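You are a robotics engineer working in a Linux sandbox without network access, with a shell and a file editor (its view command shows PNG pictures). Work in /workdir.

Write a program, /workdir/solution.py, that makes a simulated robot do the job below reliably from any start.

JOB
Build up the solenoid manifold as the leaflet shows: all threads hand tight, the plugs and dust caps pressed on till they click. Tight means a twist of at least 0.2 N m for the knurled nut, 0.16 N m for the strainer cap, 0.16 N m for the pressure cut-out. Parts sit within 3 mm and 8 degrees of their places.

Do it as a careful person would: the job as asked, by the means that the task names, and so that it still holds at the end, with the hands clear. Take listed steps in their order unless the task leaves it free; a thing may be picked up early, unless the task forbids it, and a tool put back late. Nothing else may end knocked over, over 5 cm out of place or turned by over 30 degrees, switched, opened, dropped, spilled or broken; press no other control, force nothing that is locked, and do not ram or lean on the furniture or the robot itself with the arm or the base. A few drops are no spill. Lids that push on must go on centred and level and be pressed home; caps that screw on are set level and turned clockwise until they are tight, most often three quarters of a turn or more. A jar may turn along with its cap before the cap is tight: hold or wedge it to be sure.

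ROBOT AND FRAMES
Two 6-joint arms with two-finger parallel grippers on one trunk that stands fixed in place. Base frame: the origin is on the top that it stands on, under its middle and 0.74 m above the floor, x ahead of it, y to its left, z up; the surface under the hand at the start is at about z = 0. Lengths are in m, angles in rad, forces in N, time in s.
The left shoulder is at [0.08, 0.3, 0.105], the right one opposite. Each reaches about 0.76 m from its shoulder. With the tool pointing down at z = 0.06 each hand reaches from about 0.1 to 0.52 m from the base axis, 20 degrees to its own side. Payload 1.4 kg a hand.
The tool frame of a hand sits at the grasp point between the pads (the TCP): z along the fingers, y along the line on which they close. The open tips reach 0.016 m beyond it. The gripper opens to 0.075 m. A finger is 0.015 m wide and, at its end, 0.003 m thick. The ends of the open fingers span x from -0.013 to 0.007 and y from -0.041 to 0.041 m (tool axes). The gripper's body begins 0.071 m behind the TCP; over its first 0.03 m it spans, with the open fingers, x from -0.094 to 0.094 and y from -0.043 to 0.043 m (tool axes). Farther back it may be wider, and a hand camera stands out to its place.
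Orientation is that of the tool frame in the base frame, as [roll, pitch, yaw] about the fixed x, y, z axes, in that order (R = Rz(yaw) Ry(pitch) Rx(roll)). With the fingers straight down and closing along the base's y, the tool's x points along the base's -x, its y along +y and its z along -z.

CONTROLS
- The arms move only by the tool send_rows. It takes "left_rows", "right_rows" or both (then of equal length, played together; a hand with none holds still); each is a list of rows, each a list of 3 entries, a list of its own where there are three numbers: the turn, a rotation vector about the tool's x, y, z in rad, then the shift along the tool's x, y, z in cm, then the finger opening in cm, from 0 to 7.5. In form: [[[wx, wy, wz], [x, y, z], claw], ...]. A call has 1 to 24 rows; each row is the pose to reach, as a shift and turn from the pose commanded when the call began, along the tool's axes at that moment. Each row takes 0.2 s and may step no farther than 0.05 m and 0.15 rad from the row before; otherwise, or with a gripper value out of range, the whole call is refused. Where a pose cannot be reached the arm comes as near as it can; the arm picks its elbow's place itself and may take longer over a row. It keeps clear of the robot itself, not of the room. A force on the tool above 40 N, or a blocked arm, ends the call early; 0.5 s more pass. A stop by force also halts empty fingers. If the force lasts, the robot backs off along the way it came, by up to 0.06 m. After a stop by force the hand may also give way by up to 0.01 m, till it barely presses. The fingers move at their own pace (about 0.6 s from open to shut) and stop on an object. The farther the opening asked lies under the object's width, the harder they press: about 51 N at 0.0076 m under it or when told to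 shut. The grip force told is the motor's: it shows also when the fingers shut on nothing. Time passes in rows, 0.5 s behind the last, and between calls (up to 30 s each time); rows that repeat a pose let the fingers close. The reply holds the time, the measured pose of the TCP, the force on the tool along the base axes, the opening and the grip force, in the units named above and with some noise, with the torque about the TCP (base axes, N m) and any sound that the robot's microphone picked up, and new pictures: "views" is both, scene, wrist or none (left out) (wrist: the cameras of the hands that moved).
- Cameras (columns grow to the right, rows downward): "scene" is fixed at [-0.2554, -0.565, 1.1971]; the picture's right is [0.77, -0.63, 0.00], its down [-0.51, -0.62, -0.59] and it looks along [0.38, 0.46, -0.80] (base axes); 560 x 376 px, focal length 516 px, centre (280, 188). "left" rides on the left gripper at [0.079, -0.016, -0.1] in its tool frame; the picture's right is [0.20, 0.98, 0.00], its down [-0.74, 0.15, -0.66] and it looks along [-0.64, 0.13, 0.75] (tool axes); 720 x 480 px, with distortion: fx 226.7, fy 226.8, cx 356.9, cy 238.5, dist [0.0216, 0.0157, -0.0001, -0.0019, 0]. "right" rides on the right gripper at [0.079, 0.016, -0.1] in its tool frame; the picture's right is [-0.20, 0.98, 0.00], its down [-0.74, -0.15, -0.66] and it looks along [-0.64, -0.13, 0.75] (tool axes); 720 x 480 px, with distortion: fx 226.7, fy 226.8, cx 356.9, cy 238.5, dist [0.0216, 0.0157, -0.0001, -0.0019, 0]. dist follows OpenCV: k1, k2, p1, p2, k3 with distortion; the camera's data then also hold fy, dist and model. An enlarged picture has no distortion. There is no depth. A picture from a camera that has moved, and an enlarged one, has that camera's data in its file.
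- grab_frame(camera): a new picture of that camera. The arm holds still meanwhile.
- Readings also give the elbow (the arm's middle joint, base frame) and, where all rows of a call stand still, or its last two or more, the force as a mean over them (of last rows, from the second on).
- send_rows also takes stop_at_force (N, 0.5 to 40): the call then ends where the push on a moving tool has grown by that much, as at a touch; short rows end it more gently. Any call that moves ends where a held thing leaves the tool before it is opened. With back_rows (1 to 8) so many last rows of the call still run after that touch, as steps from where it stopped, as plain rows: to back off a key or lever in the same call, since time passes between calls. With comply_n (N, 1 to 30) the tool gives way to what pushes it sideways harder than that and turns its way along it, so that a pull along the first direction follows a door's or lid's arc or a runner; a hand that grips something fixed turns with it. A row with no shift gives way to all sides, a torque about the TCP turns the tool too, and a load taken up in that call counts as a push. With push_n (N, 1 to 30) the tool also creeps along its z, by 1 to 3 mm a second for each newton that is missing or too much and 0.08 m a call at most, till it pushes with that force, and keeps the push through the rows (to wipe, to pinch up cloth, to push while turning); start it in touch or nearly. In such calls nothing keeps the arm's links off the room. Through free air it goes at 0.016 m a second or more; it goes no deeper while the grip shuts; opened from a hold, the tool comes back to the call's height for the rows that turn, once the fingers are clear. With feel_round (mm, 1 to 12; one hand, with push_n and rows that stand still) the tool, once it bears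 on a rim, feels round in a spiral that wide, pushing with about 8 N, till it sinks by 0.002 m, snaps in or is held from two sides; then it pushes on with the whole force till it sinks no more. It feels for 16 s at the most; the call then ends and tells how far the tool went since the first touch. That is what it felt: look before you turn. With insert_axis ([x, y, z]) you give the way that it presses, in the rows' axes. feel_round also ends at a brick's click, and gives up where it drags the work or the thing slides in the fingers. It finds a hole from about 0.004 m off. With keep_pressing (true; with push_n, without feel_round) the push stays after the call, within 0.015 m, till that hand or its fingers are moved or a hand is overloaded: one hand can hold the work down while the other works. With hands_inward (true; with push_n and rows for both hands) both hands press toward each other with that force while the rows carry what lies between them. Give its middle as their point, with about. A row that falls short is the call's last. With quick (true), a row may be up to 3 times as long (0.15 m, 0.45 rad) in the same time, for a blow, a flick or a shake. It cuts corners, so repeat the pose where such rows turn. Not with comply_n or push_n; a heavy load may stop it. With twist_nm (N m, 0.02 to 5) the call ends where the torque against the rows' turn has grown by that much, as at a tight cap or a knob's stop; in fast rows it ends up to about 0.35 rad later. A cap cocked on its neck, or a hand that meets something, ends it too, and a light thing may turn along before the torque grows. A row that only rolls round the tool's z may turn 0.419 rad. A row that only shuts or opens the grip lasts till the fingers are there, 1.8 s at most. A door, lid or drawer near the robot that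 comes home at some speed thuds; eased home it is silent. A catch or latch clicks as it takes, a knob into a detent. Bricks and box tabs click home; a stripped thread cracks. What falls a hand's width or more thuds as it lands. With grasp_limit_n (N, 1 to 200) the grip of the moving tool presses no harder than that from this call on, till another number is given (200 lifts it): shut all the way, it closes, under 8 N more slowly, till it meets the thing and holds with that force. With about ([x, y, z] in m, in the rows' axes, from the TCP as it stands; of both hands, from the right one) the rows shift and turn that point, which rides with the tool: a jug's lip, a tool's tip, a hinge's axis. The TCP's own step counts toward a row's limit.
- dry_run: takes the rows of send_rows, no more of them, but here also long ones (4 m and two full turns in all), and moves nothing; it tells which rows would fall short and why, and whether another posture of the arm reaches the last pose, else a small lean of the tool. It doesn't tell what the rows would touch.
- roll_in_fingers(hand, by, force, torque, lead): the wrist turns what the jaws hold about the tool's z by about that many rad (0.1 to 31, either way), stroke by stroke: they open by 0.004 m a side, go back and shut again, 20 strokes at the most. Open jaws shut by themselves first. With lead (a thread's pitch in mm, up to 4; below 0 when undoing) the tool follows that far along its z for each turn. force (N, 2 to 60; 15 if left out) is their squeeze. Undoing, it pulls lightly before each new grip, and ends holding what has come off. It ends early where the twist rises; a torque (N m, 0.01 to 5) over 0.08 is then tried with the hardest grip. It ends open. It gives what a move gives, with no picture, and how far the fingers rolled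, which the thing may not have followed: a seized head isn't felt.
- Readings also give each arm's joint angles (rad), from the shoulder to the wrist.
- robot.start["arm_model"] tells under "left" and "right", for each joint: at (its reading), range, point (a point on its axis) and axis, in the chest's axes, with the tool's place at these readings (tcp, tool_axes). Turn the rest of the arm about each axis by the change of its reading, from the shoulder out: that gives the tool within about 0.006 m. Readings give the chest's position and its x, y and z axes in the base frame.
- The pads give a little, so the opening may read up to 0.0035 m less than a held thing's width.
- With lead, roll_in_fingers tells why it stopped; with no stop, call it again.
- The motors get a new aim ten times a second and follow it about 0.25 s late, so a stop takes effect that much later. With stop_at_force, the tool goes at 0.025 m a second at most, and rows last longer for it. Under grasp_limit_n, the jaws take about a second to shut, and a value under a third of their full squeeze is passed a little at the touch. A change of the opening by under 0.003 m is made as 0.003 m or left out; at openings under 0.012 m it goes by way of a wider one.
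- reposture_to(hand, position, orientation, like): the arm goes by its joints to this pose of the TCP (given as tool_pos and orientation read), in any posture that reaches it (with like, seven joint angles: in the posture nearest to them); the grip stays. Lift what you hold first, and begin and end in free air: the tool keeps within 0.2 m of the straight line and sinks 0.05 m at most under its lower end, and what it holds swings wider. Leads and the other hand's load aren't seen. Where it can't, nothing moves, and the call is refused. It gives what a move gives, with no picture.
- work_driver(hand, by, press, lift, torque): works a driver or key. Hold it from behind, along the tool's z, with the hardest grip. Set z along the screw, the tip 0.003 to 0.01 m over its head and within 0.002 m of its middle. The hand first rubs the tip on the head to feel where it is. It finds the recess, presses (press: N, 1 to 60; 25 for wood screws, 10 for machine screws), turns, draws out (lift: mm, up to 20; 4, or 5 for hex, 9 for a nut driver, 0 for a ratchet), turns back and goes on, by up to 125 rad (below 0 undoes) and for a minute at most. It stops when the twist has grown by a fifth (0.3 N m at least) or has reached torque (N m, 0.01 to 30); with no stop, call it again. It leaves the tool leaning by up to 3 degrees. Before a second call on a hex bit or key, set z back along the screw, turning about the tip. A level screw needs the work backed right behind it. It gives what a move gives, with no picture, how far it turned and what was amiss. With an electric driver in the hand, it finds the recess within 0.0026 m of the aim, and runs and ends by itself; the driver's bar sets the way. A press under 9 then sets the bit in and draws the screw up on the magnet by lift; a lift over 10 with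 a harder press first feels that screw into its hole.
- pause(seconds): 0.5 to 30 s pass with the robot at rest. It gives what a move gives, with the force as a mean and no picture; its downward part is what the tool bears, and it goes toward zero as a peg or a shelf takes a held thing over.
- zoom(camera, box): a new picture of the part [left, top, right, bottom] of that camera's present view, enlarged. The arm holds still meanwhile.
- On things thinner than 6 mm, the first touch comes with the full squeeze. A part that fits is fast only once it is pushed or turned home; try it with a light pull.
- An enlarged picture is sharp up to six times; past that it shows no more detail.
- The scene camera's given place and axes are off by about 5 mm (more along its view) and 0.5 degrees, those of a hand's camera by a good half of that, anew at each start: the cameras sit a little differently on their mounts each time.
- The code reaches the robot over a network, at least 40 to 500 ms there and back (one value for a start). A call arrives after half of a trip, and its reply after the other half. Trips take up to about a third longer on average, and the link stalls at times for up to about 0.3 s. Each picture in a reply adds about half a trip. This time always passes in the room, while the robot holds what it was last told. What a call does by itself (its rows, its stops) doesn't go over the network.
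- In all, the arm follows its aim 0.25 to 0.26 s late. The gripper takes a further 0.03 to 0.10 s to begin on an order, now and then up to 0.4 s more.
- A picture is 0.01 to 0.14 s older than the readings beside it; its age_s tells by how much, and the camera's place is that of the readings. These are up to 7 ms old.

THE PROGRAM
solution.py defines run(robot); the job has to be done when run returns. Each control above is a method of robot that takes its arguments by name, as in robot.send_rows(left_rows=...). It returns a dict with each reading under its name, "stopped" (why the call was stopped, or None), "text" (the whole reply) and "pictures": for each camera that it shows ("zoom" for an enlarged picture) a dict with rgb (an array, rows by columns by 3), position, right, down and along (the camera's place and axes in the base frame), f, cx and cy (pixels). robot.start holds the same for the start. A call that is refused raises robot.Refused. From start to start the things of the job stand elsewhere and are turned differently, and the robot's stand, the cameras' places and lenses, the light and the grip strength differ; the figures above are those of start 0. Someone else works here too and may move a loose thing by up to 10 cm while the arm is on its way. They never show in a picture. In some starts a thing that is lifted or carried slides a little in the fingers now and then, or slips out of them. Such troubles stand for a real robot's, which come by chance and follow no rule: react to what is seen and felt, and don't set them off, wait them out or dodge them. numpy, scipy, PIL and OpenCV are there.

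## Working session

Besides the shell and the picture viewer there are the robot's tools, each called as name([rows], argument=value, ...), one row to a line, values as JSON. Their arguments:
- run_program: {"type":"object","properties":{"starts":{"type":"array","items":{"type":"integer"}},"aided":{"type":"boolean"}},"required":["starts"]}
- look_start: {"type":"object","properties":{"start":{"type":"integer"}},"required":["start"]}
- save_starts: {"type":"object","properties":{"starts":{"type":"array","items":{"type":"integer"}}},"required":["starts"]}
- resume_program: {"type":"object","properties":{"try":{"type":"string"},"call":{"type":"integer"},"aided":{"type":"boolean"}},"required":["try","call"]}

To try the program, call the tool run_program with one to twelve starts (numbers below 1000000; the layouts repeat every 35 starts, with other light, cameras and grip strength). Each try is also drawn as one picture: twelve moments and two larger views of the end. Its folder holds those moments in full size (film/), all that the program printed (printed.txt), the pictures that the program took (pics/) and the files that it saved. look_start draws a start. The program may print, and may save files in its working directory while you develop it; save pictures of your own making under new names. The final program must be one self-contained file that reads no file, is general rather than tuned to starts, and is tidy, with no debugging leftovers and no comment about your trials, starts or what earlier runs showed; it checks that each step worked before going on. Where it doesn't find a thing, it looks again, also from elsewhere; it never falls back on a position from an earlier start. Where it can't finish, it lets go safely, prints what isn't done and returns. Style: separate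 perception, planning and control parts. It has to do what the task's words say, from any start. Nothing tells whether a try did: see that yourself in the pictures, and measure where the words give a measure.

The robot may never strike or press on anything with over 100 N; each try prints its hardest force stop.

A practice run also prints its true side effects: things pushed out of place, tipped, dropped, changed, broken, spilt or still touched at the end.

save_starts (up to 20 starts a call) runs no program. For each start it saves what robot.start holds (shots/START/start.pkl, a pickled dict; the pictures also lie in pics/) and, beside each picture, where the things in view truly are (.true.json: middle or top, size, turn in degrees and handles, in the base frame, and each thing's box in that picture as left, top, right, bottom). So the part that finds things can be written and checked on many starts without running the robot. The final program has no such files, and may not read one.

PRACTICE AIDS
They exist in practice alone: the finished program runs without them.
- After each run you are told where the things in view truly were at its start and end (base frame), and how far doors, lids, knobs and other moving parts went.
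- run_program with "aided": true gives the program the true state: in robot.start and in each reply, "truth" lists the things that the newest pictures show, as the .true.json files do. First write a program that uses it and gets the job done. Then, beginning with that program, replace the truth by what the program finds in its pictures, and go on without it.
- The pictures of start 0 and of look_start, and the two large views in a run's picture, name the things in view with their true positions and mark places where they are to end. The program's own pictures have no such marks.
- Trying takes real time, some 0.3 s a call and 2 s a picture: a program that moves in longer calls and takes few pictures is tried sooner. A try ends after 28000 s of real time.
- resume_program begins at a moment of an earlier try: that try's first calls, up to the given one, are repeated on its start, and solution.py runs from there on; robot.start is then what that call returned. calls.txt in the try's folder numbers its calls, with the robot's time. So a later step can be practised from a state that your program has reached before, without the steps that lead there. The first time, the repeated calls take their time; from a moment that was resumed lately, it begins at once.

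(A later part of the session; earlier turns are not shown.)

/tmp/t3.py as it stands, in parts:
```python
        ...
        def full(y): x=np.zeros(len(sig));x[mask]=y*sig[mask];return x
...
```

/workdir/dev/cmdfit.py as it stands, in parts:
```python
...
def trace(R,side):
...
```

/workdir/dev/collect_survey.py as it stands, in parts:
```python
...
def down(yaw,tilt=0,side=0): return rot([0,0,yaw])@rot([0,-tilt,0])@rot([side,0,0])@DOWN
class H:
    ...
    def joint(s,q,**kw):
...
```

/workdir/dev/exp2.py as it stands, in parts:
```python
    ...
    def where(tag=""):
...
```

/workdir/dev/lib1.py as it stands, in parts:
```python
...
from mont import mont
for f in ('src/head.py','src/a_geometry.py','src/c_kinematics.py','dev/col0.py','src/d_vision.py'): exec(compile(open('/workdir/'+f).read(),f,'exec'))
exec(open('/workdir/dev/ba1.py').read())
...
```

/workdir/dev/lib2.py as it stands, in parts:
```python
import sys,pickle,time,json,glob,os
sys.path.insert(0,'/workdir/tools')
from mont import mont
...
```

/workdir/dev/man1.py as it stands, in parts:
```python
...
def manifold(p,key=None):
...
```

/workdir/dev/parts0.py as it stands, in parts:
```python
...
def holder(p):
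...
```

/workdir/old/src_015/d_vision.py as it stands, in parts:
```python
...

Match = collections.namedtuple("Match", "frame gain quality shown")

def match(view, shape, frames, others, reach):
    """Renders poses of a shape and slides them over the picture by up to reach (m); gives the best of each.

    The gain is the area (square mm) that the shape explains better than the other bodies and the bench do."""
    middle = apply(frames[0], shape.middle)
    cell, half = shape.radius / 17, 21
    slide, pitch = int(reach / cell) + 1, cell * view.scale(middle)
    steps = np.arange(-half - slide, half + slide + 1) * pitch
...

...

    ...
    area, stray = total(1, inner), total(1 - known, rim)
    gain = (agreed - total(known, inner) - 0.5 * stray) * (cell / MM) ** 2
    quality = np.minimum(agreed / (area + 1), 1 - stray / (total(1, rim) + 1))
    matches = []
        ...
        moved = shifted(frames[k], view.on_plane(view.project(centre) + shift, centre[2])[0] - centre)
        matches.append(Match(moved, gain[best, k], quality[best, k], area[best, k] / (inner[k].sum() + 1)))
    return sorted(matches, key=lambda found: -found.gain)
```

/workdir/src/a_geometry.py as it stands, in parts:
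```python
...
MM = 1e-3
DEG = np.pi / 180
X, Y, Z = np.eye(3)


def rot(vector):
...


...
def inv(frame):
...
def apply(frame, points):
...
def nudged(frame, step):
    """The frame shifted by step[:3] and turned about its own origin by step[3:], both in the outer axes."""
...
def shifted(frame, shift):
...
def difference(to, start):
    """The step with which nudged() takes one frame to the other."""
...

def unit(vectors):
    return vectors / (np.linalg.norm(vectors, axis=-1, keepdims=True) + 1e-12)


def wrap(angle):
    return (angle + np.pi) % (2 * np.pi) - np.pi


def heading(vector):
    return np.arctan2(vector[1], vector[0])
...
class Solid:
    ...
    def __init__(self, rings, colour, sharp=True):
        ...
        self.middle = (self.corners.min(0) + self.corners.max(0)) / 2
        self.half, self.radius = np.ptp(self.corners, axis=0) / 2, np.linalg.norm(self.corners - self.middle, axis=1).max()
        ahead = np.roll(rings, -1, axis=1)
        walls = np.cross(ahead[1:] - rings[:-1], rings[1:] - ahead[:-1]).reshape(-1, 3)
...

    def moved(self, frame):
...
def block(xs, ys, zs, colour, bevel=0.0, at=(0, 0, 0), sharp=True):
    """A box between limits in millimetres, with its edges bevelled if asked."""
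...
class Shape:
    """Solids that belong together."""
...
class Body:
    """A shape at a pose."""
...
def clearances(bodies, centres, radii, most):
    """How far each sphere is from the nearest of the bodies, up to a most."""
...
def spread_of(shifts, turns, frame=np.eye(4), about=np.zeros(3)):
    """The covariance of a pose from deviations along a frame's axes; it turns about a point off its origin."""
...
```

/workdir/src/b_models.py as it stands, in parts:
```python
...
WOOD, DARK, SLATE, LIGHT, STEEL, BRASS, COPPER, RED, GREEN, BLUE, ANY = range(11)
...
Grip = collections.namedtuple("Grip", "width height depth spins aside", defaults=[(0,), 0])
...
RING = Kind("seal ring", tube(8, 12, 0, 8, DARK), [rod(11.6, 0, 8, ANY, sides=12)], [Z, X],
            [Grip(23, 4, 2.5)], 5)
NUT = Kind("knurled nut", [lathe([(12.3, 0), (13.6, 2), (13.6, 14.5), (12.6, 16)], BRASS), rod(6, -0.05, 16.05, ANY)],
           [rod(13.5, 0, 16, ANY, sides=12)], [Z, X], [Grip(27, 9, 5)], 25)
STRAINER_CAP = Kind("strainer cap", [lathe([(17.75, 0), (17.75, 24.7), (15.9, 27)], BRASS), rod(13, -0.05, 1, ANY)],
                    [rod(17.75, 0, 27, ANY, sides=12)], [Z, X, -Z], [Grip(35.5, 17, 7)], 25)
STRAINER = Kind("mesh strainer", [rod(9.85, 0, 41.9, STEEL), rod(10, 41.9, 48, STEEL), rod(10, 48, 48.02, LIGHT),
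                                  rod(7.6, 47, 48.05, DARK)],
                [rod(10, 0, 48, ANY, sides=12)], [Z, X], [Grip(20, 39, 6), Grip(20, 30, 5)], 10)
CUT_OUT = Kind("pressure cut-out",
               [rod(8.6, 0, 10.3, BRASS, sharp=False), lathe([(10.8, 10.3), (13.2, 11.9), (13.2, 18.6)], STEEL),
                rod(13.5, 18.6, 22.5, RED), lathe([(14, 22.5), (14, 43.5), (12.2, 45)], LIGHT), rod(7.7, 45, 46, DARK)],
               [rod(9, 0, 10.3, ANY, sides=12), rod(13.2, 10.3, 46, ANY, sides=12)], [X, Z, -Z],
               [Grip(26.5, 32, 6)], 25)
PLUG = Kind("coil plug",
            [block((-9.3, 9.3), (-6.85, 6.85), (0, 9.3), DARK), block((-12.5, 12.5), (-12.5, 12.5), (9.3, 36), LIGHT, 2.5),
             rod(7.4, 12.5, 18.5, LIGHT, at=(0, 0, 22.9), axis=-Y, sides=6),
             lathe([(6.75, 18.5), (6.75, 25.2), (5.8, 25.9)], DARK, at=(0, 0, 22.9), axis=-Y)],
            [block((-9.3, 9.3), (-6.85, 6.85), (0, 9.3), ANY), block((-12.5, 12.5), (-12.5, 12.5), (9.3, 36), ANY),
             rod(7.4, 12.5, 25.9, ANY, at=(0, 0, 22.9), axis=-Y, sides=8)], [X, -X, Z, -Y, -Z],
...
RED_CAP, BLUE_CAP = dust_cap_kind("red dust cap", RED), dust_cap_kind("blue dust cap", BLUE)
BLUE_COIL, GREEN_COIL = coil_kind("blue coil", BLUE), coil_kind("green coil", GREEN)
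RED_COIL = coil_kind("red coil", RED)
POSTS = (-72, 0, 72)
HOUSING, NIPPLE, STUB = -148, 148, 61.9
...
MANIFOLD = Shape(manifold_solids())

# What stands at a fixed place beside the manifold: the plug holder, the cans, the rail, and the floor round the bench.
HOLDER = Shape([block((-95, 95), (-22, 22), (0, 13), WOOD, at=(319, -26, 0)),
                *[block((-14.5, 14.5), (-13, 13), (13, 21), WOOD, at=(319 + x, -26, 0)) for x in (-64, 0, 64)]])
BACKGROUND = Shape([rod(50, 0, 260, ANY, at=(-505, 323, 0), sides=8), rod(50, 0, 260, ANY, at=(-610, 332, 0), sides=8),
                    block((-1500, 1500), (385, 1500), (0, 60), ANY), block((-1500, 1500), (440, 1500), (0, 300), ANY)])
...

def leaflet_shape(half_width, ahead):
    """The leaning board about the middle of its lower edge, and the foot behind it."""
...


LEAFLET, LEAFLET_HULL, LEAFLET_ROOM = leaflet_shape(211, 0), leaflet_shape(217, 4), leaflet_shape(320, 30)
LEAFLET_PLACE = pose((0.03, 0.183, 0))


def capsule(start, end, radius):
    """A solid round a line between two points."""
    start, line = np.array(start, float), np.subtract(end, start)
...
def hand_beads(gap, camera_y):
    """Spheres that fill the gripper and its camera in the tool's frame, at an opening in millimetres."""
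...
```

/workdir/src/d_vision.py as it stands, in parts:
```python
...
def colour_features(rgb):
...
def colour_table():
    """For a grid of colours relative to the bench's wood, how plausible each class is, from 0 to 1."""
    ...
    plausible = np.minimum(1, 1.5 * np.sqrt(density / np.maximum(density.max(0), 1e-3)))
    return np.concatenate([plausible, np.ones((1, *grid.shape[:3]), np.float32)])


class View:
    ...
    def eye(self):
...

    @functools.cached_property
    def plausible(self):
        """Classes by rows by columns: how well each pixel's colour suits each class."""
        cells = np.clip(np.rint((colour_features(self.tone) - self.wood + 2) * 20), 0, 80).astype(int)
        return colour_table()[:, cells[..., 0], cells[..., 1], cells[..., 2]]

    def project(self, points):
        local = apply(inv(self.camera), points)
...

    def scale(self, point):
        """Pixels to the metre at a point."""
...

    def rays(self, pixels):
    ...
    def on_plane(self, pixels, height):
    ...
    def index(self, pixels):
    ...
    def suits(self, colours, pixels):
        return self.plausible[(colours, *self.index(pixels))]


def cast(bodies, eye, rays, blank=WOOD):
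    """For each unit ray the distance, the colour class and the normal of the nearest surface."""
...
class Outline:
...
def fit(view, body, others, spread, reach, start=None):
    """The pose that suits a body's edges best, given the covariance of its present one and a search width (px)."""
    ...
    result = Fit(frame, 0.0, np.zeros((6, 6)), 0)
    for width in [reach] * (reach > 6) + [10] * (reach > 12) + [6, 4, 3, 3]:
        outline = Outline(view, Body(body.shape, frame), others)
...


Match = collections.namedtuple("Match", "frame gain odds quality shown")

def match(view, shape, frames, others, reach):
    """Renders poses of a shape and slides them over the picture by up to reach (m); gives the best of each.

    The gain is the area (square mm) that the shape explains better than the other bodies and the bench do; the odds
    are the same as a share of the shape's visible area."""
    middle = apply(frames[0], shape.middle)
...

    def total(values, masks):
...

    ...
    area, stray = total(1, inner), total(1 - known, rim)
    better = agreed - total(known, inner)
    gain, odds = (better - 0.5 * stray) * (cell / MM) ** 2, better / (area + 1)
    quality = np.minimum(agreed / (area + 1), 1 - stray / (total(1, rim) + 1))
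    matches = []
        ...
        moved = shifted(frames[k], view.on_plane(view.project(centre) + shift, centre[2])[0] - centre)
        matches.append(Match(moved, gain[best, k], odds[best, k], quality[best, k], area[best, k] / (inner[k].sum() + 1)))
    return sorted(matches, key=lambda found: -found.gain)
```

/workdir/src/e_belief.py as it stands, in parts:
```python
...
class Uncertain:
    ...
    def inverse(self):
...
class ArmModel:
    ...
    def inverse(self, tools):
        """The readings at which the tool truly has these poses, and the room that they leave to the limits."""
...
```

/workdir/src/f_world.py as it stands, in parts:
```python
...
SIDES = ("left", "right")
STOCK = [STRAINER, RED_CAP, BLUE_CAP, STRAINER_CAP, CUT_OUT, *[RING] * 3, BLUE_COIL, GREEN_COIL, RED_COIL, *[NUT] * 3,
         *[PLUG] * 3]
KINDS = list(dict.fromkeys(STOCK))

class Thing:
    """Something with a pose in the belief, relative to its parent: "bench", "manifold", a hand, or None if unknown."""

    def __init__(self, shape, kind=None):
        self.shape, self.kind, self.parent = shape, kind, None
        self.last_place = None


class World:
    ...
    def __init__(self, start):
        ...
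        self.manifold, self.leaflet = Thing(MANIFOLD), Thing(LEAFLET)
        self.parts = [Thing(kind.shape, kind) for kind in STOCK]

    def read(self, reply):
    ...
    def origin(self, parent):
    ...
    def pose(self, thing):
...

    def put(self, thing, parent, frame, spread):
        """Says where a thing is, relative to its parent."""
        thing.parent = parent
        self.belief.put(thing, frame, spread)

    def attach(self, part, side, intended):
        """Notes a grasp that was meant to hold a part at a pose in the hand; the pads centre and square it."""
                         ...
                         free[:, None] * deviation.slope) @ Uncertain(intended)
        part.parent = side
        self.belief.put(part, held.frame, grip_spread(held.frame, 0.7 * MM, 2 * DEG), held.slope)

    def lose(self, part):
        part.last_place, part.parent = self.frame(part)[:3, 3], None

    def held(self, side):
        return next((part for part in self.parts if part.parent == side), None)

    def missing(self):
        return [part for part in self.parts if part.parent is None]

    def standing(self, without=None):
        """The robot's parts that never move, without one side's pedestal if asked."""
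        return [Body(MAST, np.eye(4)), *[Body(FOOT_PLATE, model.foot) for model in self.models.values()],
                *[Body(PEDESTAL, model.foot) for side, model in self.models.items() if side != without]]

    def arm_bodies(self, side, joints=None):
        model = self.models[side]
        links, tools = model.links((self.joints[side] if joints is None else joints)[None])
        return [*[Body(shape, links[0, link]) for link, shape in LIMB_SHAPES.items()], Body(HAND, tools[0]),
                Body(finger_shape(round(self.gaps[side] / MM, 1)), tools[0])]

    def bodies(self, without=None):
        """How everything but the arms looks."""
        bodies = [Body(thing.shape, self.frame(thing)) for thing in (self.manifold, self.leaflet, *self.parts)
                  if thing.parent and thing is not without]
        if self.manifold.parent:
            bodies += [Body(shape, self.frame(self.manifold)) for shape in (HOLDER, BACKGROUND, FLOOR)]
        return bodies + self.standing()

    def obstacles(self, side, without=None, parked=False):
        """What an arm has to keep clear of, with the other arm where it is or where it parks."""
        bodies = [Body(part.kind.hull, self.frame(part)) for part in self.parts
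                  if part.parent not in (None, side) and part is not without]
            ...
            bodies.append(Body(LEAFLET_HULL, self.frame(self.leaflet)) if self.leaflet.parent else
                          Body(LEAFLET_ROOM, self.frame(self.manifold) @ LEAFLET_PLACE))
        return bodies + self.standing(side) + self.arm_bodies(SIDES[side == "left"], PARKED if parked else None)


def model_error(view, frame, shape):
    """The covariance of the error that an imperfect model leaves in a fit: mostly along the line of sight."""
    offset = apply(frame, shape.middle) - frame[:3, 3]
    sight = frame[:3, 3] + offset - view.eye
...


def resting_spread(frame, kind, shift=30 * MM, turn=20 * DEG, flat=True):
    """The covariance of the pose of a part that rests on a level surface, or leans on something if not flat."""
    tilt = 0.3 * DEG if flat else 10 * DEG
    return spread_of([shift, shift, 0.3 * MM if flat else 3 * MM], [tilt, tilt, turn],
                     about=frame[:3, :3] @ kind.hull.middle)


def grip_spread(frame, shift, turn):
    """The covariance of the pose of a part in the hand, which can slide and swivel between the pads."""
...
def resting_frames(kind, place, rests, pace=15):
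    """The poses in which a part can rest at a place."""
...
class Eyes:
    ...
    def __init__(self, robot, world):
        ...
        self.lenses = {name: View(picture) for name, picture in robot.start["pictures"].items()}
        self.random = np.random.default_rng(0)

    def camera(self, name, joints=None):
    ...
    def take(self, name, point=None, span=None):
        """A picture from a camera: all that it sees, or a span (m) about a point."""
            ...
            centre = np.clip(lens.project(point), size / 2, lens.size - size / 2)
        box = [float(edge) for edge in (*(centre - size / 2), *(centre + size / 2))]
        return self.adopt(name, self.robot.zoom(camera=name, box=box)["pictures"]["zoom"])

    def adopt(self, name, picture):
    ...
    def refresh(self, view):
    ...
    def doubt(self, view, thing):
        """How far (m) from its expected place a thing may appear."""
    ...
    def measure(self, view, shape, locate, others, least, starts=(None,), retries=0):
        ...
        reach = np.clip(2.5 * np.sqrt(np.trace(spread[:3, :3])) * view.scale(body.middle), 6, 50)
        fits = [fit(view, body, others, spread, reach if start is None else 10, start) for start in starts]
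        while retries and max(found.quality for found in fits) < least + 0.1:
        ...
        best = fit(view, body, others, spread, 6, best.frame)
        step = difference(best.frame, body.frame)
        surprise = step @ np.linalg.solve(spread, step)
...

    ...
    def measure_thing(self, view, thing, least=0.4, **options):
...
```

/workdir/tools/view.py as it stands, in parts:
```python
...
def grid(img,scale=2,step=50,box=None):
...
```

```bash
cd /workdir && cat > tools/sub.py <<'P'
def sub(path, old, new, count=1):
    s=open(path).read(); assert s.count(old)>=1,(path,old); assert count!=1 or s.count(old)==1,("ambiguous",path,old); open(path,'w').write(s.replace(old,new) if count!=1 else s.replace(old,new,1))
def between(path, a, b, new):
    s=open(path).read(); i=s.index(a); j=s.index(b,i) if b else len(s); open(path,'w').write(s[:i]+new+s[j:])
P
python3 - <<'P'
import sys; sys.path.insert(0,'tools'); from sub import *
f='src/d_vision.py'
sub(f,'''    for width in [reach] * (reach > 6) + [10] * (reach > 12) + [6, 4, 3, 3]:''','''    for width in ([reach, 10] if reach > 12 else [reach] if reach > 6 else []) + [6, 4, 3, 3]:''')
sub(f,'''    return np.concatenate([plausible, np.ones((1, *grid.shape[:3]), np.float32)])''','''    return np.concatenate([plausible, np.ones((1, *grid.shape[:3]), np.float32)]).reshape(ANY + 1, -1)''')
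between(f,'''    @functools.cached_property''','''    def project(''','''    @functools.cached_property
    def shades(self):
        """For each pixel, its column of the colour table."""
        cells = np.clip(np.rint((colour_features(self.tone) - self.wood + 2) * 20), 0, 80)
        return (cells @ [81 * 81, 81, 1]).astype(np.int32)

''')
sub(f,'''        return self.plausible[(colours, *self.index(pixels))]''','''        """How well the colours of pixels suit classes."""
        return colour_table()[colours, self.shades[self.index(pixels)]]''')
sub(f,'''Match = collections''','''def best_fit(view, body, others, spread, reach, enough, starts=(None,), retries=0):
    """The best of the fits from some starts, and from random ones as long as none is of enough quality."""
    fits = [fit(view, body, others, spread, reach if start is None else 10, start) for start in starts]
    while retries and max(found.quality for found in fits) < enough:
        start = nudged(body.frame, np.linalg.cholesky(spread) @ RANDOM.normal(size=6))
        fits.append(fit(view, body, others, spread, reach, start))
        retries -= 1
    best = max(fits, key=lambda found: found.quality * min(found.count, 60))
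    return fit(view, body, others, spread, 6, best.frame)


Match = collections''')
sub('src/a_geometry.py','''X, Y, Z = np.eye(3)
''','''X, Y, Z = np.eye(3)
RANDOM = np.random.default_rng(0)
''')
sub('src/a_geometry.py','''def unit(vectors):''','''def separation(one, other):
    """How far apart two frames are: the distance and the angle."""
    return np.linalg.norm(difference(one, other).reshape(2, 3), axis=1)


def unit(vectors):''')
sub('src/a_geometry.py','''def wrap(angle):
    return (angle + np.pi) % (2 * np.pi) - np.pi


''','')
sub('src/a_geometry.py','''        self.half, self.radius = np.ptp(self.corners, axis=0) / 2, np.linalg.norm(self.corners - self.middle, axis=1).max()
''','''        self.half = np.ptp(self.corners, axis=0) / 2
        self.radius = np.linalg.norm(self.corners - self.middle, axis=1).max()
''',2)

f='src/b_models.py'
between(f,'def leaflet_shape(','LEAFLET_PLACE','''def leaflet_shape(half_width, ahead, foot):
    """The leaning board about the middle of its lower edge, and the foot behind it."""
    board = [block((-half_width, half_width), (-ahead, 2), (0, 299 + ahead), LIGHT),
             block((-200, 200), (-0.1, 0), (10, 287), ANY, sharp=False)]
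    return Shape([*[solid.moved(pose(4 * MM * Z, -30.5 * DEG * X)) for solid in board],
                  block((-half_width, half_width), (20, 190), (0, foot), ANY, sharp=False)])


LEAFLET, LEAFLET_HULL, LEAFLET_ROOM = leaflet_shape(211, 0, 2), leaflet_shape(217, 4, 25), leaflet_shape(320, 30, 25)
''')
sub(f,'''LEAFLET_PLACE = pose((0.03, 0.183, 0))
''','''LEAFLET_PLACE = pose((0.03, 0.183, 0))

# Where the manifold and the leaflet may stand before the robot, as long as they have not been found.
UNEXPLORED = Shape([block((200, 900), (-600, 600), (0, 106), ANY), block((520, 900), (-600, 600), (0, 300), ANY)])
''')
between(f,'''# What stands at a fixed place''','''# What stands at a fixed place''','''# A part's place on the manifold (on a coil, if it has a base), how it goes on, the heights of its foot where it meets
# its seat, where it comes to rest without force and where it ends, and the turn (rad) that takes a thread home.
Step = collections.namedtuple("Step", "kind place method mouth rest seat turn base", defaults=[0, None])
COIL_STEPS = [Step(kind, (x, 0), "slide", 105.5, 56, 56) for kind, x in zip((BLUE_COIL, GREEN_COIL, RED_COIL), POSTS)]
STEPS = [Step(STRAINER, (HOUSING, 0), "slide", 86, 58, 52),
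         Step(RED_CAP, (HOUSING, STUB), "press", 65.5, 57, 56), Step(BLUE_CAP, (NIPPLE, STUB), "press", 65.5, 57, 56),
         Step(STRAINER_CAP, (HOUSING, 0), "screw", 86, 83, 78.3, 16), Step(CUT_OUT, (NIPPLE, 0), "screw", 74, 71, 65, 22),
         *[Step(RING, (x, 0), "slide", 105.5, 49, 48.1) for x in POSTS], *COIL_STEPS,
         *[Step(NUT, (x, 0), "screw", 105.5, 102, 96, 39) for x in POSTS],
         *[Step(PLUG, (0, -39), "press", 77, 75, 70, base=coil) for coil in COIL_STEPS]]

''')
sub(f,'''[Z, X, -Z], [Grip(35.5, 17, 7)], 25)''','''[Z, X, -Z], [Grip(35.5, 17, 7)], 30)''')

f='src/f_world.py'
between(f,'STOCK = [','\n\nclass Thing','''KINDS = list(dict.fromkeys(step.kind for step in STEPS))
''')
sub(f,'''        self.parts = [Thing(kind.shape, kind) for kind in STOCK]
''','''        self.parts = [Thing(step.kind.shape, step.kind) for step in STEPS]
''')
sub(f,'''        self.last_place = None
''','''        self.last_place = self.step = None
''')
sub(f,'''    """Something with a pose in the belief, relative to its parent: "bench", "manifold", a hand, or None if unknown."""
''','''    """Something with a pose in the belief, relative to its parent: "bench", "manifold", a hand, or None if unknown.

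    A part on the manifold knows the step that put it there."""
''')
sub(f,'''    def put(self, thing, parent, frame, spread):
        """Says where a thing is, relative to its parent."""
        thing.parent = parent
''','''    def middle(self, thing):
        return apply(self.frame(thing), thing.shape.middle)

    def put(self, thing, parent, frame, spread, step=None):
        """Says where a thing is, relative to its parent."""
        thing.parent, thing.step = parent, step
''')
sub(f,'''        part.parent = side
''','''        part.parent, part.step = side, None
''')
between(f,'    def lose(self, part):','    def standing(','''    def lose(self, part):
        part.last_place, part.parent, part.step = self.middle(part) * (1, 1, 0), None, None

    def held(self, side):
        return next((part for part in self.parts if part.parent == side), None)

    def mounted(self, step):
        return next((part for part in self.parts if part.step is step), None)

    def missing(self):
        return [part for part in self.parts if part.parent is None]

    def loose(self, place, within=np.inf):
        """The parts that lie on the bench within a distance of a place, the nearest first."""
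        apart = {part: np.linalg.norm((self.middle(part) - place)[:2]) for part in self.parts if part.parent == "bench"}
        return sorted((part for part in apart if apart[part] < within), key=apart.get)

    def seat_on_manifold(self, step, height):
        """The pose on the manifold of a part that is over its seat with its foot at a height (mm)."""
        base = np.eye(4)
        if step.base and self.mounted(step.base):
            coil = self.belief.values[self.mounted(step.base)]
            base = pose(coil[:3, 3] * (1, 1, 0), heading(coil[:, 0]) * Z)
        elif step.base:
            base = self.seat_on_manifold(step.base, 0)
        return base @ pose(np.array([*step.place, height]) * MM)

    def seat(self, step, height):
        return self.frame(self.manifold) @ self.seat_on_manifold(step, height)

''')
between(f,'    def obstacles(','\n\ndef model_error','''    def hulls(self, side=None, without=None):
        """The room that the parts take up, without what one hand holds."""
        return [Body(part.kind.hull, self.frame(part)) for part in self.parts
                if part.parent not in (None, side) and part is not without]

    def fixtures(self):
        """The room that the manifold and what stands round it take up."""
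        if not self.manifold.parent:
            return [Body(UNEXPLORED, np.eye(4))]
        frame = self.frame(self.manifold)
        leaflet = (LEAFLET_HULL, self.frame(self.leaflet)) if self.leaflet.parent else (LEAFLET_ROOM, frame @ LEAFLET_PLACE)
        return [Body(*leaflet), *[Body(shape, frame) for shape in (MANIFOLD, HOLDER, BACKGROUND)]]

    def obstacles(self, side, without=None, parked=False):
        """What an arm has to keep clear of, with the other arm where it is or where it parks."""
        return [*self.hulls(side, without), *self.fixtures(), *self.standing(side),
                *self.arm_bodies(other_side(side), PARKED if parked else None)]

    def tool_doubt(self, side):
        """The standard deviation (m) of where a hand is among the things."""
        tool = self.pose(self.manifold).inverse() @ self.origin(side) if self.manifold.parent else self.origin(side)
        return np.sqrt(np.trace(self.belief.spread(tool)[:3, :3]))
''')
sub(f,'''class Thing:''','''def other_side(side):
    return SIDES[side == "left"]


class Thing:''')
sub(f,'''    tilt = 0.3 * DEG if flat else 10 * DEG
    return spread_of([shift, shift, 0.3 * MM if flat else 3 * MM], [tilt, tilt, turn],
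                     about=frame[:3, :3] @ kind.hull.middle)''','''    rise, tilt = (0.3 * MM, 0.3 * DEG) if flat else (4 * MM, 14 * DEG)
    return spread_of([shift, shift, rise], [tilt, tilt, turn], about=frame[:3, :3] @ kind.hull.middle)''')
sub(f,'''        self.random = np.random.default_rng(0)
''','')
sub(f,'''        box = [float(edge) for edge in (*(centre - size / 2), *(centre + size / 2))]
        return self.adopt(name, self.robot.zoom(camera=name, box=box)["pictures"]["zoom"])
''','''        return self.zoom(name, centre - size / 2, centre + size / 2)

    def tiles(self, name, count):
        """Enlarged pictures, count by count, that cover all that a camera sees."""
        size = self.lenses[name].size / count
        return [self.zoom(name, size * cell, size * cell + size) for cell in itertools.product(range(count), repeat=2)]

    def zoom(self, name, low, high):
        reply = self.robot.zoom(camera=name, box=[round(float(edge), 3) for edge in (*low, *high)])
        return self.adopt(name, reply["pictures"]["zoom"])
''')
between(f,'''        fits = [fit(view, body''','''        step = difference(best.frame''','''        best = best_fit(view, body, others, spread, reach, least + 0.1, starts, retries)
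''')
P
cat > src/g_finder.py <<'P'
# =====================================================================================================================
# Perception: finding the parts
# =====================================================================================================================

CELL = 3 * MM
GRID = np.stack(np.meshgrid(np.arange(-0.15, 0.8, CELL), np.arange(-0.9, 0.9, CELL), indexing="ij"), -1)
GRID = np.dstack([GRID, np.full(GRID.shape[:2], 12 * MM)])

Sighting = collections.namedtuple("Sighting", "view kind frame merit quality shown")


class Finder:
    """Tells which part lies where, and keeps track of how much of the bench has been looked at."""

    def __init__(self, eyes):
        self.eyes, self.world = eyes, eyes.world
        self.unseen, self.disproved = np.ones(GRID.shape[:2], bool), []

    def restart(self):
        self.unseen[:] = True

    def spots(self):
        """The middles of the stretches of bench that no picture has shown, large ones near the manifold first."""
        world, points = self.world, GRID.reshape(-1, 3) + 8 * MM * Z
        local = apply(inv(world.frame(world.manifold)), points)
        free = clearances([*world.hulls(), *world.fixtures(), *world.standing()], points, np.zeros(len(points)), 0.01)
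        likely = (free > 4 * MM) & (np.abs(local[:, :2] - (0, -0.03)) < (0.65, 0.35)).all(1)
        likely = np.float32(likely * np.exp(-np.linalg.norm(local, axis=1) / 0.2)).reshape(GRID.shape[:2])
        while (wide := cv2.erode(likely * self.unseen, np.ones((5, 5)))).any():
            spot = GRID.reshape(-1, 3)[(cv2.GaussianBlur(wide, (0, 0), 0.04 / CELL) * (wide > 0)).argmax()]
            yield spot
            self.unseen &= np.linalg.norm(GRID - spot, axis=-1) > 0.04

    def floor_at(self, place):
        """The height of what a part at this place would rest on: the bench, the manifold's plate or the holder."""
        frame = self.world.frame(self.world.manifold)
        local = apply(inv(frame), place)
        tops = [solid.middle[2] + solid.half[2] for solid in (MANIFOLD.solids[0], HOLDER.solids[0])
                if (np.abs(local - solid.middle) < solid.half)[:2].all()]
        return max(tops, default=0.0)

    def blots(self, view):
        """Places in a view whose colour nothing known explains, each with the colours that are found there."""
        pixels = view.project(GRID)
        distance = np.linalg.norm(GRID - view.eye, axis=-1)
        inside = view.inside(pixels) & ((GRID - view.eye) @ view.camera[:3, 2] > 0.03)
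        behind, depth = np.full(inside.shape, ANY), np.zeros(inside.shape)
        depth[inside], behind[inside], _ = cast([*self.world.bodies(), *view.robot], view.eye, view.rays(pixels[inside]))
        suits = np.zeros((ANY + 1, *inside.shape), np.float32)
        suits[:, inside] = view.suits(slice(None), pixels[inside])
        known = np.max([suits[c] * cv2.dilate(np.uint8(behind == c), np.ones((3, 3))) for c in np.unique(behind)], axis=0)
        clear = inside & (depth > distance - 0.01) & (view.f / distance > 450)
        self.unseen &= ~cv2.erode(np.uint8(clear), np.ones((5, 5))).astype(bool)
        colours = sorted({kind.colour for kind in KINDS})
        maps = np.array([cv2.GaussianBlur(suits[c] * (1 - known), (0, 0), 6 * MM / CELL) for c in colours])
        strength = maps.max(0)
        peaks = (strength == cv2.dilate(strength, np.ones((9, 9)))) & (strength > 0.15) & (depth > distance - 0.06)
        peaks = sorted(map(tuple, np.argwhere(peaks)), key=lambda peak: -strength[peak])[:20]
        return [(GRID[peak], [c for c, level in zip(colours, maps) if level[peak] > 0.4 * strength[peak]])
                for peak in peaks]

    def identify(self, view, place, kinds, reach, without=None, raised=(0,)):
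        """The part that best explains the picture near a place, at heights over what lies beneath."""
        others, sightings = self.world.bodies(without), []
        for kind, level in itertools.product(kinds, self.floor_at(place) + np.array(raised)):
            for rest in kind.rests:
                centre = view.on_plane(view.project(place), level + apply(rest, kind.hull.middle)[2])[0]
                found = match(view, kind.shape, resting_frames(kind, (*centre[:2], level), [rest]), others, reach)[0]
                merit = found.gain * found.quality * (1 if rest is kind.rests[0] else 0.9)
                sightings.append(Sighting(view, kind, found.frame, merit, found.quality, found.shown))
        return max(sightings, key=lambda found: found.merit)

    def register(self, part, sighting):
        """Takes a sighting as a part's pose, lying flat or leaning on something, if the part's edges bear it out."""
        world, view, frame, kind = self.world, sighting.view, sighting.frame, part.kind
        body, others = Body(kind.shape, frame), world.bodies(part)
        found, flat = fit(view, body, others, resting_spread(frame, kind), 10), True
        corners = apply(found.frame, kind.hull.corners)
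        if clearances([*world.hulls(without=part), *world.fixtures()], corners, np.zeros(len(corners)), 0.01).min() < 5 * MM:
            spread = resting_spread(frame, kind, 4 * MM, flat=False)
            leaning = best_fit(view, body, others, spread, 20, 0.75, [None, found.frame], 8)
            if leaning.quality > found.quality + 0.06:
                found, flat, frame = leaning, False, leaning.frame
        world.put(part, "bench", frame, resting_spread(frame, kind, flat=flat))
        if not self.eyes.measure_thing(view, part, 0.3, starts=[found.frame]):
            part.parent = None
        return part.parent is not None

    def taken(self, place):
        return clearances(self.world.hulls(), place[None], np.zeros(1), 0.01)[0] < 5 * MM

    def detect(self, views, raised=(0,)):
        """Looks for the missing parts in views that their cameras still have; the best explanations go first."""
        wanted, places, sightings = {part.kind.colour for part in self.world.missing()}, [], []
        for view in views:
            for place, colours in self.blots(view):
                passed = places + (self.disproved if view.name == "scene" else [])
                if (wanted.intersection(colours) and not self.taken(place)
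                        and all(np.linalg.norm((place - other)[:2]) > 0.015 for other in passed)):
                    places.append(place)
                    near = view if view.scale(place) > 1500 else self.eyes.take(view.name, place, 0.16)
                    kinds = [kind for kind in KINDS if kind.colour in colours]
                    sightings.append(self.identify(near, place, kinds, 0.018, raised=raised))
        for found in sorted(sightings, key=lambda found: -found.merit):
            part = next((part for part in self.world.missing() if part.kind is found.kind), None)
            if part and found.quality > 0.55 and found.shown > 0.5 and found.merit > 70:
                if not self.taken(apply(found.frame, found.kind.hull.middle)):
                    self.register(part, found)

    def confirm(self, view, part):
        """Finds a loose part afresh near where it is thought to be; one that is not there counts as missing."""
        middle, reach = self.world.middle(part), np.clip(self.eyes.doubt(view, part), 0.012, 0.03)
        lowest = apply(self.world.frame(part), part.kind.hull.corners)[:, 2].min() - self.floor_at(middle)
        found = self.identify(view, middle, [part.kind], reach, part, [lowest if lowest > 0.01 else 0])
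        self.world.lose(part)
        if found.quality > 0.5 and found.shown > 0.4 and found.merit > 50 and self.register(part, found):
            return True
        self.disproved.append(middle)
        return False

    def absent(self, view, part):
        """Whether a view plainly shows that a part is not where it is thought to be."""
        self.eyes.refresh(view)
        found = match(view, part.shape, [self.world.frame(part)], self.world.bodies(part), 3 * MM)[0]
        return found.odds < -0.2 and found.shown > 0.6

    def check(self, view, part, **options):
        """Measures a part where it is thought to be and tells whether that worked; an absent one counts as missing."""
        if self.eyes.measure_thing(view, part, 0.45, **options):
            return True
        if self.absent(view, part):
            self.world.lose(part)
        return False

    def confirm_held(self, view, part):
        """Measures how a part sits in the hand, also if it has slid there."""
        if self.eyes.measure_thing(view, part, 0.55):
            return True
        frame = self.world.belief.values[part]
        self.world.put(part, part.parent, frame, grip_spread(frame, 4 * MM, 8 * DEG))
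        return self.eyes.measure_thing(view, part, 0.3, retries=8)
P
```

```text
(no output)
```

```bash
cd /workdir && python3 - <<'P'
import sys; sys.path.insert(0,'tools'); from sub import *
f='src/d_vision.py'
sub(f,'"frame gain odds quality shown"','"frame gain quality shown"')
sub(f,'''    The gain is the area (square mm) that the shape explains better than the other bodies and the bench do; the odds
    are the same as a share of the shape's visible area."""''','''    The gain is the area (square mm) that the shape explains better than the other bodies and the bench do."""''')
sub(f,'''    better = agreed - total(known, inner)
    gain, odds = (better - 0.5 * stray) * (cell / MM) ** 2, better / (area + 1)
''','''    gain = (agreed - total(known, inner) - 0.5 * stray) * (cell / MM) ** 2
''')
sub(f,'gain[best, k], odds[best, k], quality','gain[best, k], quality')
open(f,'a').write('''

def presence(view, body, others):
    """From -1 to 1: how much better the picture's colours suit the scene with a body than without it."""
    steps = np.linspace(-1, 1, 41) * body.shape.radius * view.scale(body.middle)
    pixels = view.project(body.middle) + np.stack(np.meshgrid(steps, steps), -1).reshape(-1, 2)
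    pixels = pixels[view.inside(pixels)]
    there, gone = (cast([*bodies, *others, *view.robot], view.eye, view.rays(pixels))[1] for bodies in ([body], []))
    telling = (there != gone) & (there != ANY) & (gone != ANY)
    return (view.suits(there, pixels) - view.suits(gone, pixels))[telling].sum() / (telling.sum() + 60)
''')
f='src/g_finder.py'
between(f,'''        found = match(view, part.shape, [self.world.frame(part)]''','''
    def check(''','''        return presence(view, Body(part.shape, self.world.frame(part)), self.world.bodies(part)) < -0.2
''')
P
cat > src/h_planning.py <<'P'
# =====================================================================================================================
# Planning: free paths, places to look from, and the grasps and stopovers that bring a part to its seat
# =====================================================================================================================

FOLDED = np.array([0, -0.1, 1.6, 1.3, np.pi / 2, 0])
PARKED = FOLDED + [-1.0, 0, 0, 0, 0, 0]
SWEEP = np.array([0.45, 0.45, 0.4, 0.28, 0.22, 0.14])  # The most that any part of the hand moves per radian of a joint.
HOVER = 45 * MM


class Space:
    """The room in which one arm moves, with its hand at an opening and perhaps a part in it."""

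    UNKNOWN_PARTS = 30 * MM  # Paths keep this much farther from the bench, where parts may lie unseen.

    def __init__(self, world, side, gap, without=None, parked=False, extra=()):
        self.model, self.obstacles = world.models[side], [*world.obstacles(side, without, parked), *extra]
        self.gap, self.load, self.margin = gap, np.zeros((0, 4)), 0.02 + min(0.03, 2 * world.tool_doubt(side))
        if held := world.held(side):
            corners = apply(world.belief.values[held], held.kind.hull.corners)
            self.load = np.c_[corners, np.full(len(corners), 1 * MM)]

    def distances(self, joints, gap, loaded, most):
        """For rows of joint readings, how near the arm comes to the bench and how near to anything else."""
        links, tools = self.model.links(joints)
        hand = np.r_[hand_beads(round(gap / MM), self.model.camera_y), self.load[:len(self.load) * loaded]]
        groups = [(tools, hand), *[(links[:, link], spheres) for link, spheres in LIMB_BEADS.items()]]
        centres = np.concatenate([spheres[:, :3] @ frames[:, :3, :3].transpose(0, 2, 1) + frames[:, None, :3, 3]
                                  for frames, spheres in groups], axis=1)
        radii = np.concatenate([spheres[:, 3] for _, spheres in groups])
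        apart = clearances(self.obstacles, centres.reshape(-1, 3), np.tile(radii, len(joints)), most)
        apart = apart.reshape(len(joints), -1).min(1)
        for link, (start, end, radius) in ((0, ((0, 0, 0), (0, 0, 100), 48)), (1, LIMBS[1][0])):
            local = (centres[:, :len(hand)] - links[:, link, None, :3, 3]) @ links[:, link, :3, :3] / MM
            own = (np.linalg.norm(local - np.clip(local, start, end), axis=2) - radius - 10) * MM - hand[:, 3]
            apart = np.minimum(apart, own.min(1))
        return (centres[..., 2] - radii).min(1), apart

    def clearance(self, joints):
        above, apart = self.distances(np.atleast_2d(joints), self.gap, True, self.margin + 0.02)
        return np.minimum(above - self.UNKNOWN_PARTS, apart)

    @staticmethod
    def along(path, pace):
        """Postures along a path of joint waypoints, at most a pace (m) apart, and how far along each lies."""
        lengths = np.r_[0, np.cumsum(np.linalg.norm(np.diff(path, axis=0) * SWEEP, axis=1))]
        marks = np.linspace(0, lengths[-1], 2 + int(lengths[-1] / pace))
        return np.array([np.interp(marks, lengths, column) for column in np.transpose(path)]).T, marks

    def passable(self, path, ends):
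        """Whether a path keeps a clearance that grows with the distance from its two ends."""
        for pace in (0.06, 0.008):
            joints, marks = self.along(path, pace)
            needed = np.minimum(ends[0] + 0.12 * marks, ends[1] + 0.12 * (marks[-1] - marks)) - 2 * MM
            if (self.clearance(joints) < np.minimum(needed, self.margin)).any():
                return False
        return True

    def exits(self, joints):
        """Ways out of a posture into the open: straight up, toward the folded posture, or both."""
        tool = self.model.links(joints[None])[1][0]
        lifted, room = self.model.inverse(np.array([shifted(tool, height * Z) for height in (0.025, 0.05, 0.08)]))
        for way in ([joints, *lifted[:count]] for count in range(4) if (room[:count] > 0.01).all()):
            folded = np.r_[way[-1][0], FOLDED[1:5], way[-1][5]]
            yield way
            yield from ([*way, way[-1] + share * (folded - way[-1])] for share in (0.25, 0.5, 1))

    def route(self, start, goal):
        """A free path of joint waypoints, or None."""
        ends, limits = self.clearance(np.array([start, goal])), self.model.chain.limits
        paths = [np.array([*out, *back[::-1]]) for out in self.exits(start) for back in list(self.exits(goal))]
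        paths.sort(key=lambda path: self.along(path, 1)[1][-1] + 0.01 * len(path))
        for attempt in range(300):
            path = paths[attempt % len(paths)].copy()
            if attempt >= min(len(paths), 120):
                path = paths[RANDOM.integers(len(paths))].copy()
                path[1:-1] += RANDOM.normal(size=path[1:-1].shape) * RANDOM.uniform(0.02, 0.25)
                path[1:-1] = np.clip(path[1:-1], limits[:, 0] + 0.05, limits[:, 1] - 0.05)
            if self.passable(path, ends):
                return path
        return None


def looking_poses(point, distances, pitches=(-30, -15, 0, 15, 30, 45)):
    """Tool poses that have a point a little beyond the finger tips, where the hand's camera sees it."""
    return np.array([pose(point, rot(yaw * DEG * Z) @ rot(pitch * DEG * Y) @ TOOL_DOWN) @ pose(-distance * Z)
                     for yaw in range(0, 360, 15) for pitch in pitches for distance in distances])


def viewpoints(world, side, point, distances, near, without=None):
    """Postures from which a hand's camera has a free and steep view of a point, the nearest to a posture first."""
    space, model = Space(world, side, world.gaps[side], parked=True), world.models[side]
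    tools = looking_poses(point, distances)
    joints, room = model.inverse(tools)
    eyes = (tools @ model.mount)[:, :3, 3]
    steepness = unit(eyes - point)[:, 2]
    costs = np.linalg.norm((joints - near) * SWEEP, axis=1) + 0.3 * np.maximum(0.8 - steepness, 0)
    bodies = [*world.bodies(without), *world.arm_bodies(other_side(side), PARKED)]
    for k in np.argsort(costs):
        if room[k] > 0.04 and steepness[k] > 0.55 and space.clearance(joints[k])[0] > space.margin - 0.01:
            if cast(bodies, eyes[k], unit(point - eyes[k])[None])[0][0] > np.linalg.norm(point - eyes[k]) - 0.015:
                yield joints[k]


# A pose at which a part is taken or left, how far it is lifted there, and the step whose seat it is, if any.
Station = collections.namedtuple("Station", "frame lift cost step")
# A way to hold a part at a station; the stroke is the angle by which the hand can turn it clockwise from there.
Hold = collections.namedtuple("Hold", "side tool width opening stroke station cost")


def seat_station(world, step):
    return Station(world.seat(step, step.rest), max(step.mouth - step.rest + 10, 22) * MM, 0, step)


def finished_assembly(world):
    """The room that the parts which are yet to go on will take up."""
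    return [Body(step.kind.hull, world.seat(step, step.seat)) for step in STEPS if not world.mounted(step)]


class Router:
    """Finds the cheapest chain of pick-ups and set-downs, by either arm, that ends with a part at a station."""

    MOVE = 2.5  # The cost of moving the part once.
    CONTENT = 0.5  # How much worse than hoped a hold may be before others are looked into.
    NOTCH = 7.5 * DEG

    def __init__(self, world, part, refused=(), extra=()):
        self.world, self.part, self.kind, self.refused = world, part, part.kind, refused
        self.spaces = [Space(world, side, WIDEST, part, True, extra) for side in SIDES]
        self.grasps = list(part.kind.grasps)
        if part.parent in SIDES:
            self.grasps.append(Grasp(inv(world.belief.values[part]), part.grasp_width, 0))
        self.here = Station(world.frame(part), HOVER, 0, None)
        self.frames = np.array([grasp.frame for grasp in self.grasps])
        self.stations, self.costs, self.holds = [], np.zeros((0, 2, len(self.grasps))), {}
        self.add([self.here])

    def hopeful_costs(self, station, arm, grasps):
        """By grasps and spins: the tool poses at a station, and their costs if nothing is in the way."""
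        tools = station.frame @ self.kind.spins @ self.frames[grasps, None]
        costs, model = np.full(tools.shape[:2], np.inf), self.spaces[arm].model
        level = (np.abs(tools[..., 2, 1]) < 0.42) & (tools[..., 2, 2] < -0.45)
        hand = hand_beads(40, model.camera_y)
        level[level] = (tools[level][:, 2, :3] @ hand[:, :3].T - hand[:, 3]).min(1) + tools[level][:, 2, 3] > 0.5 * MM
        if level.any():
            tilt = np.arccos(-tools[level][:, 2, 2].clip(-1, 1))
            joints, room = model.inverse(tools[level])
            room = np.minimum(room, model.inverse(pose(station.lift * Z) @ tools[level])[1])
            way = np.linalg.norm((joints - self.world.joints[model.side]) * SWEEP, axis=1)
            costs[level] = (np.where(room > 0.015, 0.02 / np.abs(room), np.inf) + 0.1 * np.abs(joints[:, 5])
                            + 8 * np.maximum(-0.35 - joints[:, 1], 0) + 30 * tools[level][:, 2, 1] ** 2
                            + (tilt / ((20 if station.step else 60) * DEG)) ** 2
                            + np.minimum(way, 0.3) * (3 if station is self.here else 0.5))
        return tools, costs + np.array([self.grasps[k].cost for k in grasps])[:, None]

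    def add(self, stations):
        every = np.arange(len(self.grasps))
        self.stations += stations
        costs = [[self.hopeful_costs(station, arm, every)[1].min(1) for arm in range(2)] for station in stations]
        self.costs = np.r_[self.costs, np.reshape(costs, (-1, 2, len(every)))]

    def is_refused(self, side, tool):
        return any(side == other_arm and (separation(tool, other) < (0.012, 12 * DEG)).all()
                   for other_arm, other in self.refused)

    def check(self, index, arm, grasp):
        """The best hold with a grasp at a station, now with regard to what is in the way."""
        station, space, width = self.stations[index], self.spaces[arm], self.grasps[grasp].width
        tools, costs = (values[0] for values in self.hopeful_costs(station, arm, [grasp]))
        best = Hold(SIDES[arm], None, width, WIDEST, 0, station, np.inf)
        if station.step and station.step.method == "screw":
            return self.for_turning(best, space, self.frames[grasp], costs.min())
        for spin in np.argsort(costs):
            if costs[spin] >= best.cost:
                break
            tool = tools[spin]
            if self.is_refused(best.side, tool):
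                continue
            heights = np.linspace(0, station.lift, 5)
            joints = space.model.inverse(np.array([shifted(tool, height * Z) for height in heights]))[0]
            shut = space.distances(joints[:1], width - 3 * MM, False, 0.012)[1][0] if station.step else np.inf
            for play in (4 * MM,) if station.step else (9 * MM, 5 * MM, 3 * MM):
                opening = min(width + 2 * play, WIDEST)
                above, apart = (values.min() for values in space.distances(joints, opening, False, 0.012))
                fingers = hand_beads(round(opening / MM), space.model.camera_y)
                own = clearances([Body(self.kind.hull, station.frame)], apply(tool, fingers[:, :3]), fingers[:, 3], 0.01)
                if above < 0.5 * MM or own.min() < 0 or shut < 0.3 * MM:
                    break
                cost = costs[spin] + 3 * (1 - min(apart, play + 2 * MM, 10 * MM) / (10 * MM)) ** 2 + 0.6 * MM / above
                if apart > 0.5 * MM and cost < best.cost:
                    best = best._replace(tool=tool, opening=opening, cost=cost)
                if apart > play:
                    break
        return best

    def for_turning(self, hold, space, grasp, cost):
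        """The hold from which the hand can make the longest clockwise stroke."""
        station, opening = hold.station, hold.width + 8 * MM
        angles = np.arange(0, 2 * np.pi - 0.01, self.NOTCH)
        tools = np.array([station.frame @ pose(turn=-angle * Z) @ grasp for angle in angles])
        free = np.full(len(tools), np.isfinite(cost))
        for height in ((station.step.seat - station.step.rest - 2) * MM, station.lift):
            joints, room = space.model.inverse(pose(height * Z) @ tools)
            free &= (room > 0.025) & (np.abs(joints[:, 5]) < 1.9)
            if free.any():
                free[free] = space.distances(joints[free], opening, False, 0.012)[1] > 4 * MM
        strokes = np.array([0 if self.is_refused(hold.side, tool) else (np.roll(free, -k).argmin() - 1) * self.NOTCH
                            for k, tool in enumerate(tools)])
        if strokes.max() < 0.35:
            return hold
        return hold._replace(tool=tools[strokes.argmax()], opening=opening, stroke=strokes.max(),
                             cost=cost + 0.5 + 1.2 / strokes.max() ** 2)

    def best_hold(self, index):
        """The best hold at one station with any grasp, or None."""
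        best = None
        for arm, grasp in sorted(np.ndindex(self.costs.shape[1:]), key=lambda link: self.costs[index][link]):
            if self.costs[index, arm, grasp] >= (best.cost if best else np.inf):
                break
            hold = self.check(index, arm, grasp)
            best = hold if hold.cost < (best.cost if best else np.inf) else best
        return best

    def cheapest(self, goals):
        """The cheapest chain by the present costs, as (station, arm, grasp) for each pick-up and set-down."""
        arrive = np.full(len(self.stations), np.inf)
        carry = np.full(self.costs.shape[1:], np.inf)
        extra = np.array([station.cost for station in self.stations])
        if self.part.parent in SIDES:
            carry[SIDES.index(self.part.parent), -1] = 0
        else:
            arrive[0] = 0
        layers, best = [], (np.inf, [])
        for _ in range(5):
            taken = None
            if np.isfinite(arrive).any():
                totals = arrive[:, None, None] + self.costs + self.MOVE
                carry, taken = totals.min(0), totals.argmin(0)
            totals = (carry + self.costs).reshape(len(arrive), -1)
            arrive = totals.min(1) + extra
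            layers.append((taken, totals.argmin(1)))
            station = goals[arrive[goals].argmin()]
            if arrive[station] < best[0]:
                best = (arrive[station], [])
                for taken, brought in layers[::-1]:
                    hold = divmod(brought[station], len(self.grasps))
                    best[1].insert(0, (station, *hold))
                    if taken is not None:
                        station = taken[hold]
                        best[1].insert(0, (station, *hold))
            arrive[[0, *goals]] = np.inf
            if np.isinf(arrive).all():
                break
        return best

    def solve(self, goals):
        """Checks only what lies on the cheapest chain, until that chain holds."""
        while True:
            cost, chain = self.cheapest(goals)
            unchecked = [link for link in chain if link not in self.holds]
            if not unchecked:
                return cost, [self.holds[link] for link in chain]
            for link in unchecked:
                self.holds[link] = self.check(*link)
                self.costs[link] = max(self.holds[link].cost - self.CONTENT, self.costs[link] - 0.2)
                if np.isinf(self.costs[link]):
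                    break

    def stopovers(self, toward, upright=0.0):
        """Stations on the free bench on the way to a place, with a bonus for those where the part stands upright."""
        world, here = self.world, self.here.frame[:3, 3]
        spots = GRID[::7, ::7].reshape(-1, 3)
        reach = np.min([np.linalg.norm(spots[:, :2] - model.chain.base, axis=1) for model in world.models.values()], axis=0)
        spots = spots[(reach > 0.16) & (reach < 0.42) & (spots[:, 0] > 0.07) & (np.abs(spots[:, 1]) < 0.55)]
        free = clearances(self.spaces[0].obstacles, spots, np.zeros(len(spots)), 0.12) - self.kind.hull.radius
        costs = (0.012 / np.maximum(free, 1e-4) + np.linalg.norm(spots - here, axis=1)
                 + np.linalg.norm(spots - toward, axis=1))
        chosen = []
        for k in np.argsort(costs):
            apart = 0.045 if abs(spots[k, 1]) < 0.08 else 0.08
            if free[k] > 0.015 and all(np.linalg.norm(spots[k] - spots[other]) > apart for other in chosen):
                chosen.append(k)
        chosen = sorted(chosen, key=lambda k: costs[k] - 0.5 * (abs(spots[k, 1]) < 0.08))[:14]
        return [Station(frame, HOVER, costs[k] + upright * (frame[2, 2] < 0.9), None) for k in chosen
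                for frame in resting_frames(self.kind, spots[k] * (1, 1, 0), self.kind.rests, 30)]

    def plan(self, step=None):
        """The holds that bring the part to a step's seat, or to any free place on the bench; empty if there are none."""
        if step is None:
            self.add(self.stopovers(self.here.frame[:3, 3], 2 * self.MOVE))
            return self.solve(list(range(1, len(self.stations))))[1]
        self.add([seat_station(self.world, step)])
        if self.part.step is step:
            return list(filter(None, [self.best_hold(1)]))
        cost, holds = self.solve([1])
        if cost < 2 * self.MOVE + 2 - self.MOVE * (self.part.parent in SIDES):
            return holds
        self.add(self.stopovers(self.stations[1].frame[:3, 3]))
        return self.solve([1])[1]
P
python3 - <<'P'
import sys; sys.path.insert(0,'/workdir/tools'); from sub import *
f='/workdir/src/f_world.py'
sub(f,'self.last_place = self.step = None','self.last_place = self.step = self.grasp_width = None')
sub(f,'def attach(self, part, side, intended):','def attach(self, part, side, intended, width):')
sub(f,'part.parent, part.step = side, None','part.parent, part.step, part.grasp_width = side, None, width')
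sub(f,'A part on the manifold knows the step that put it there.','A part on the manifold knows the step that put it there, and one in a hand how wide it is between the fingers.')
P
```

```text
(no output)
```

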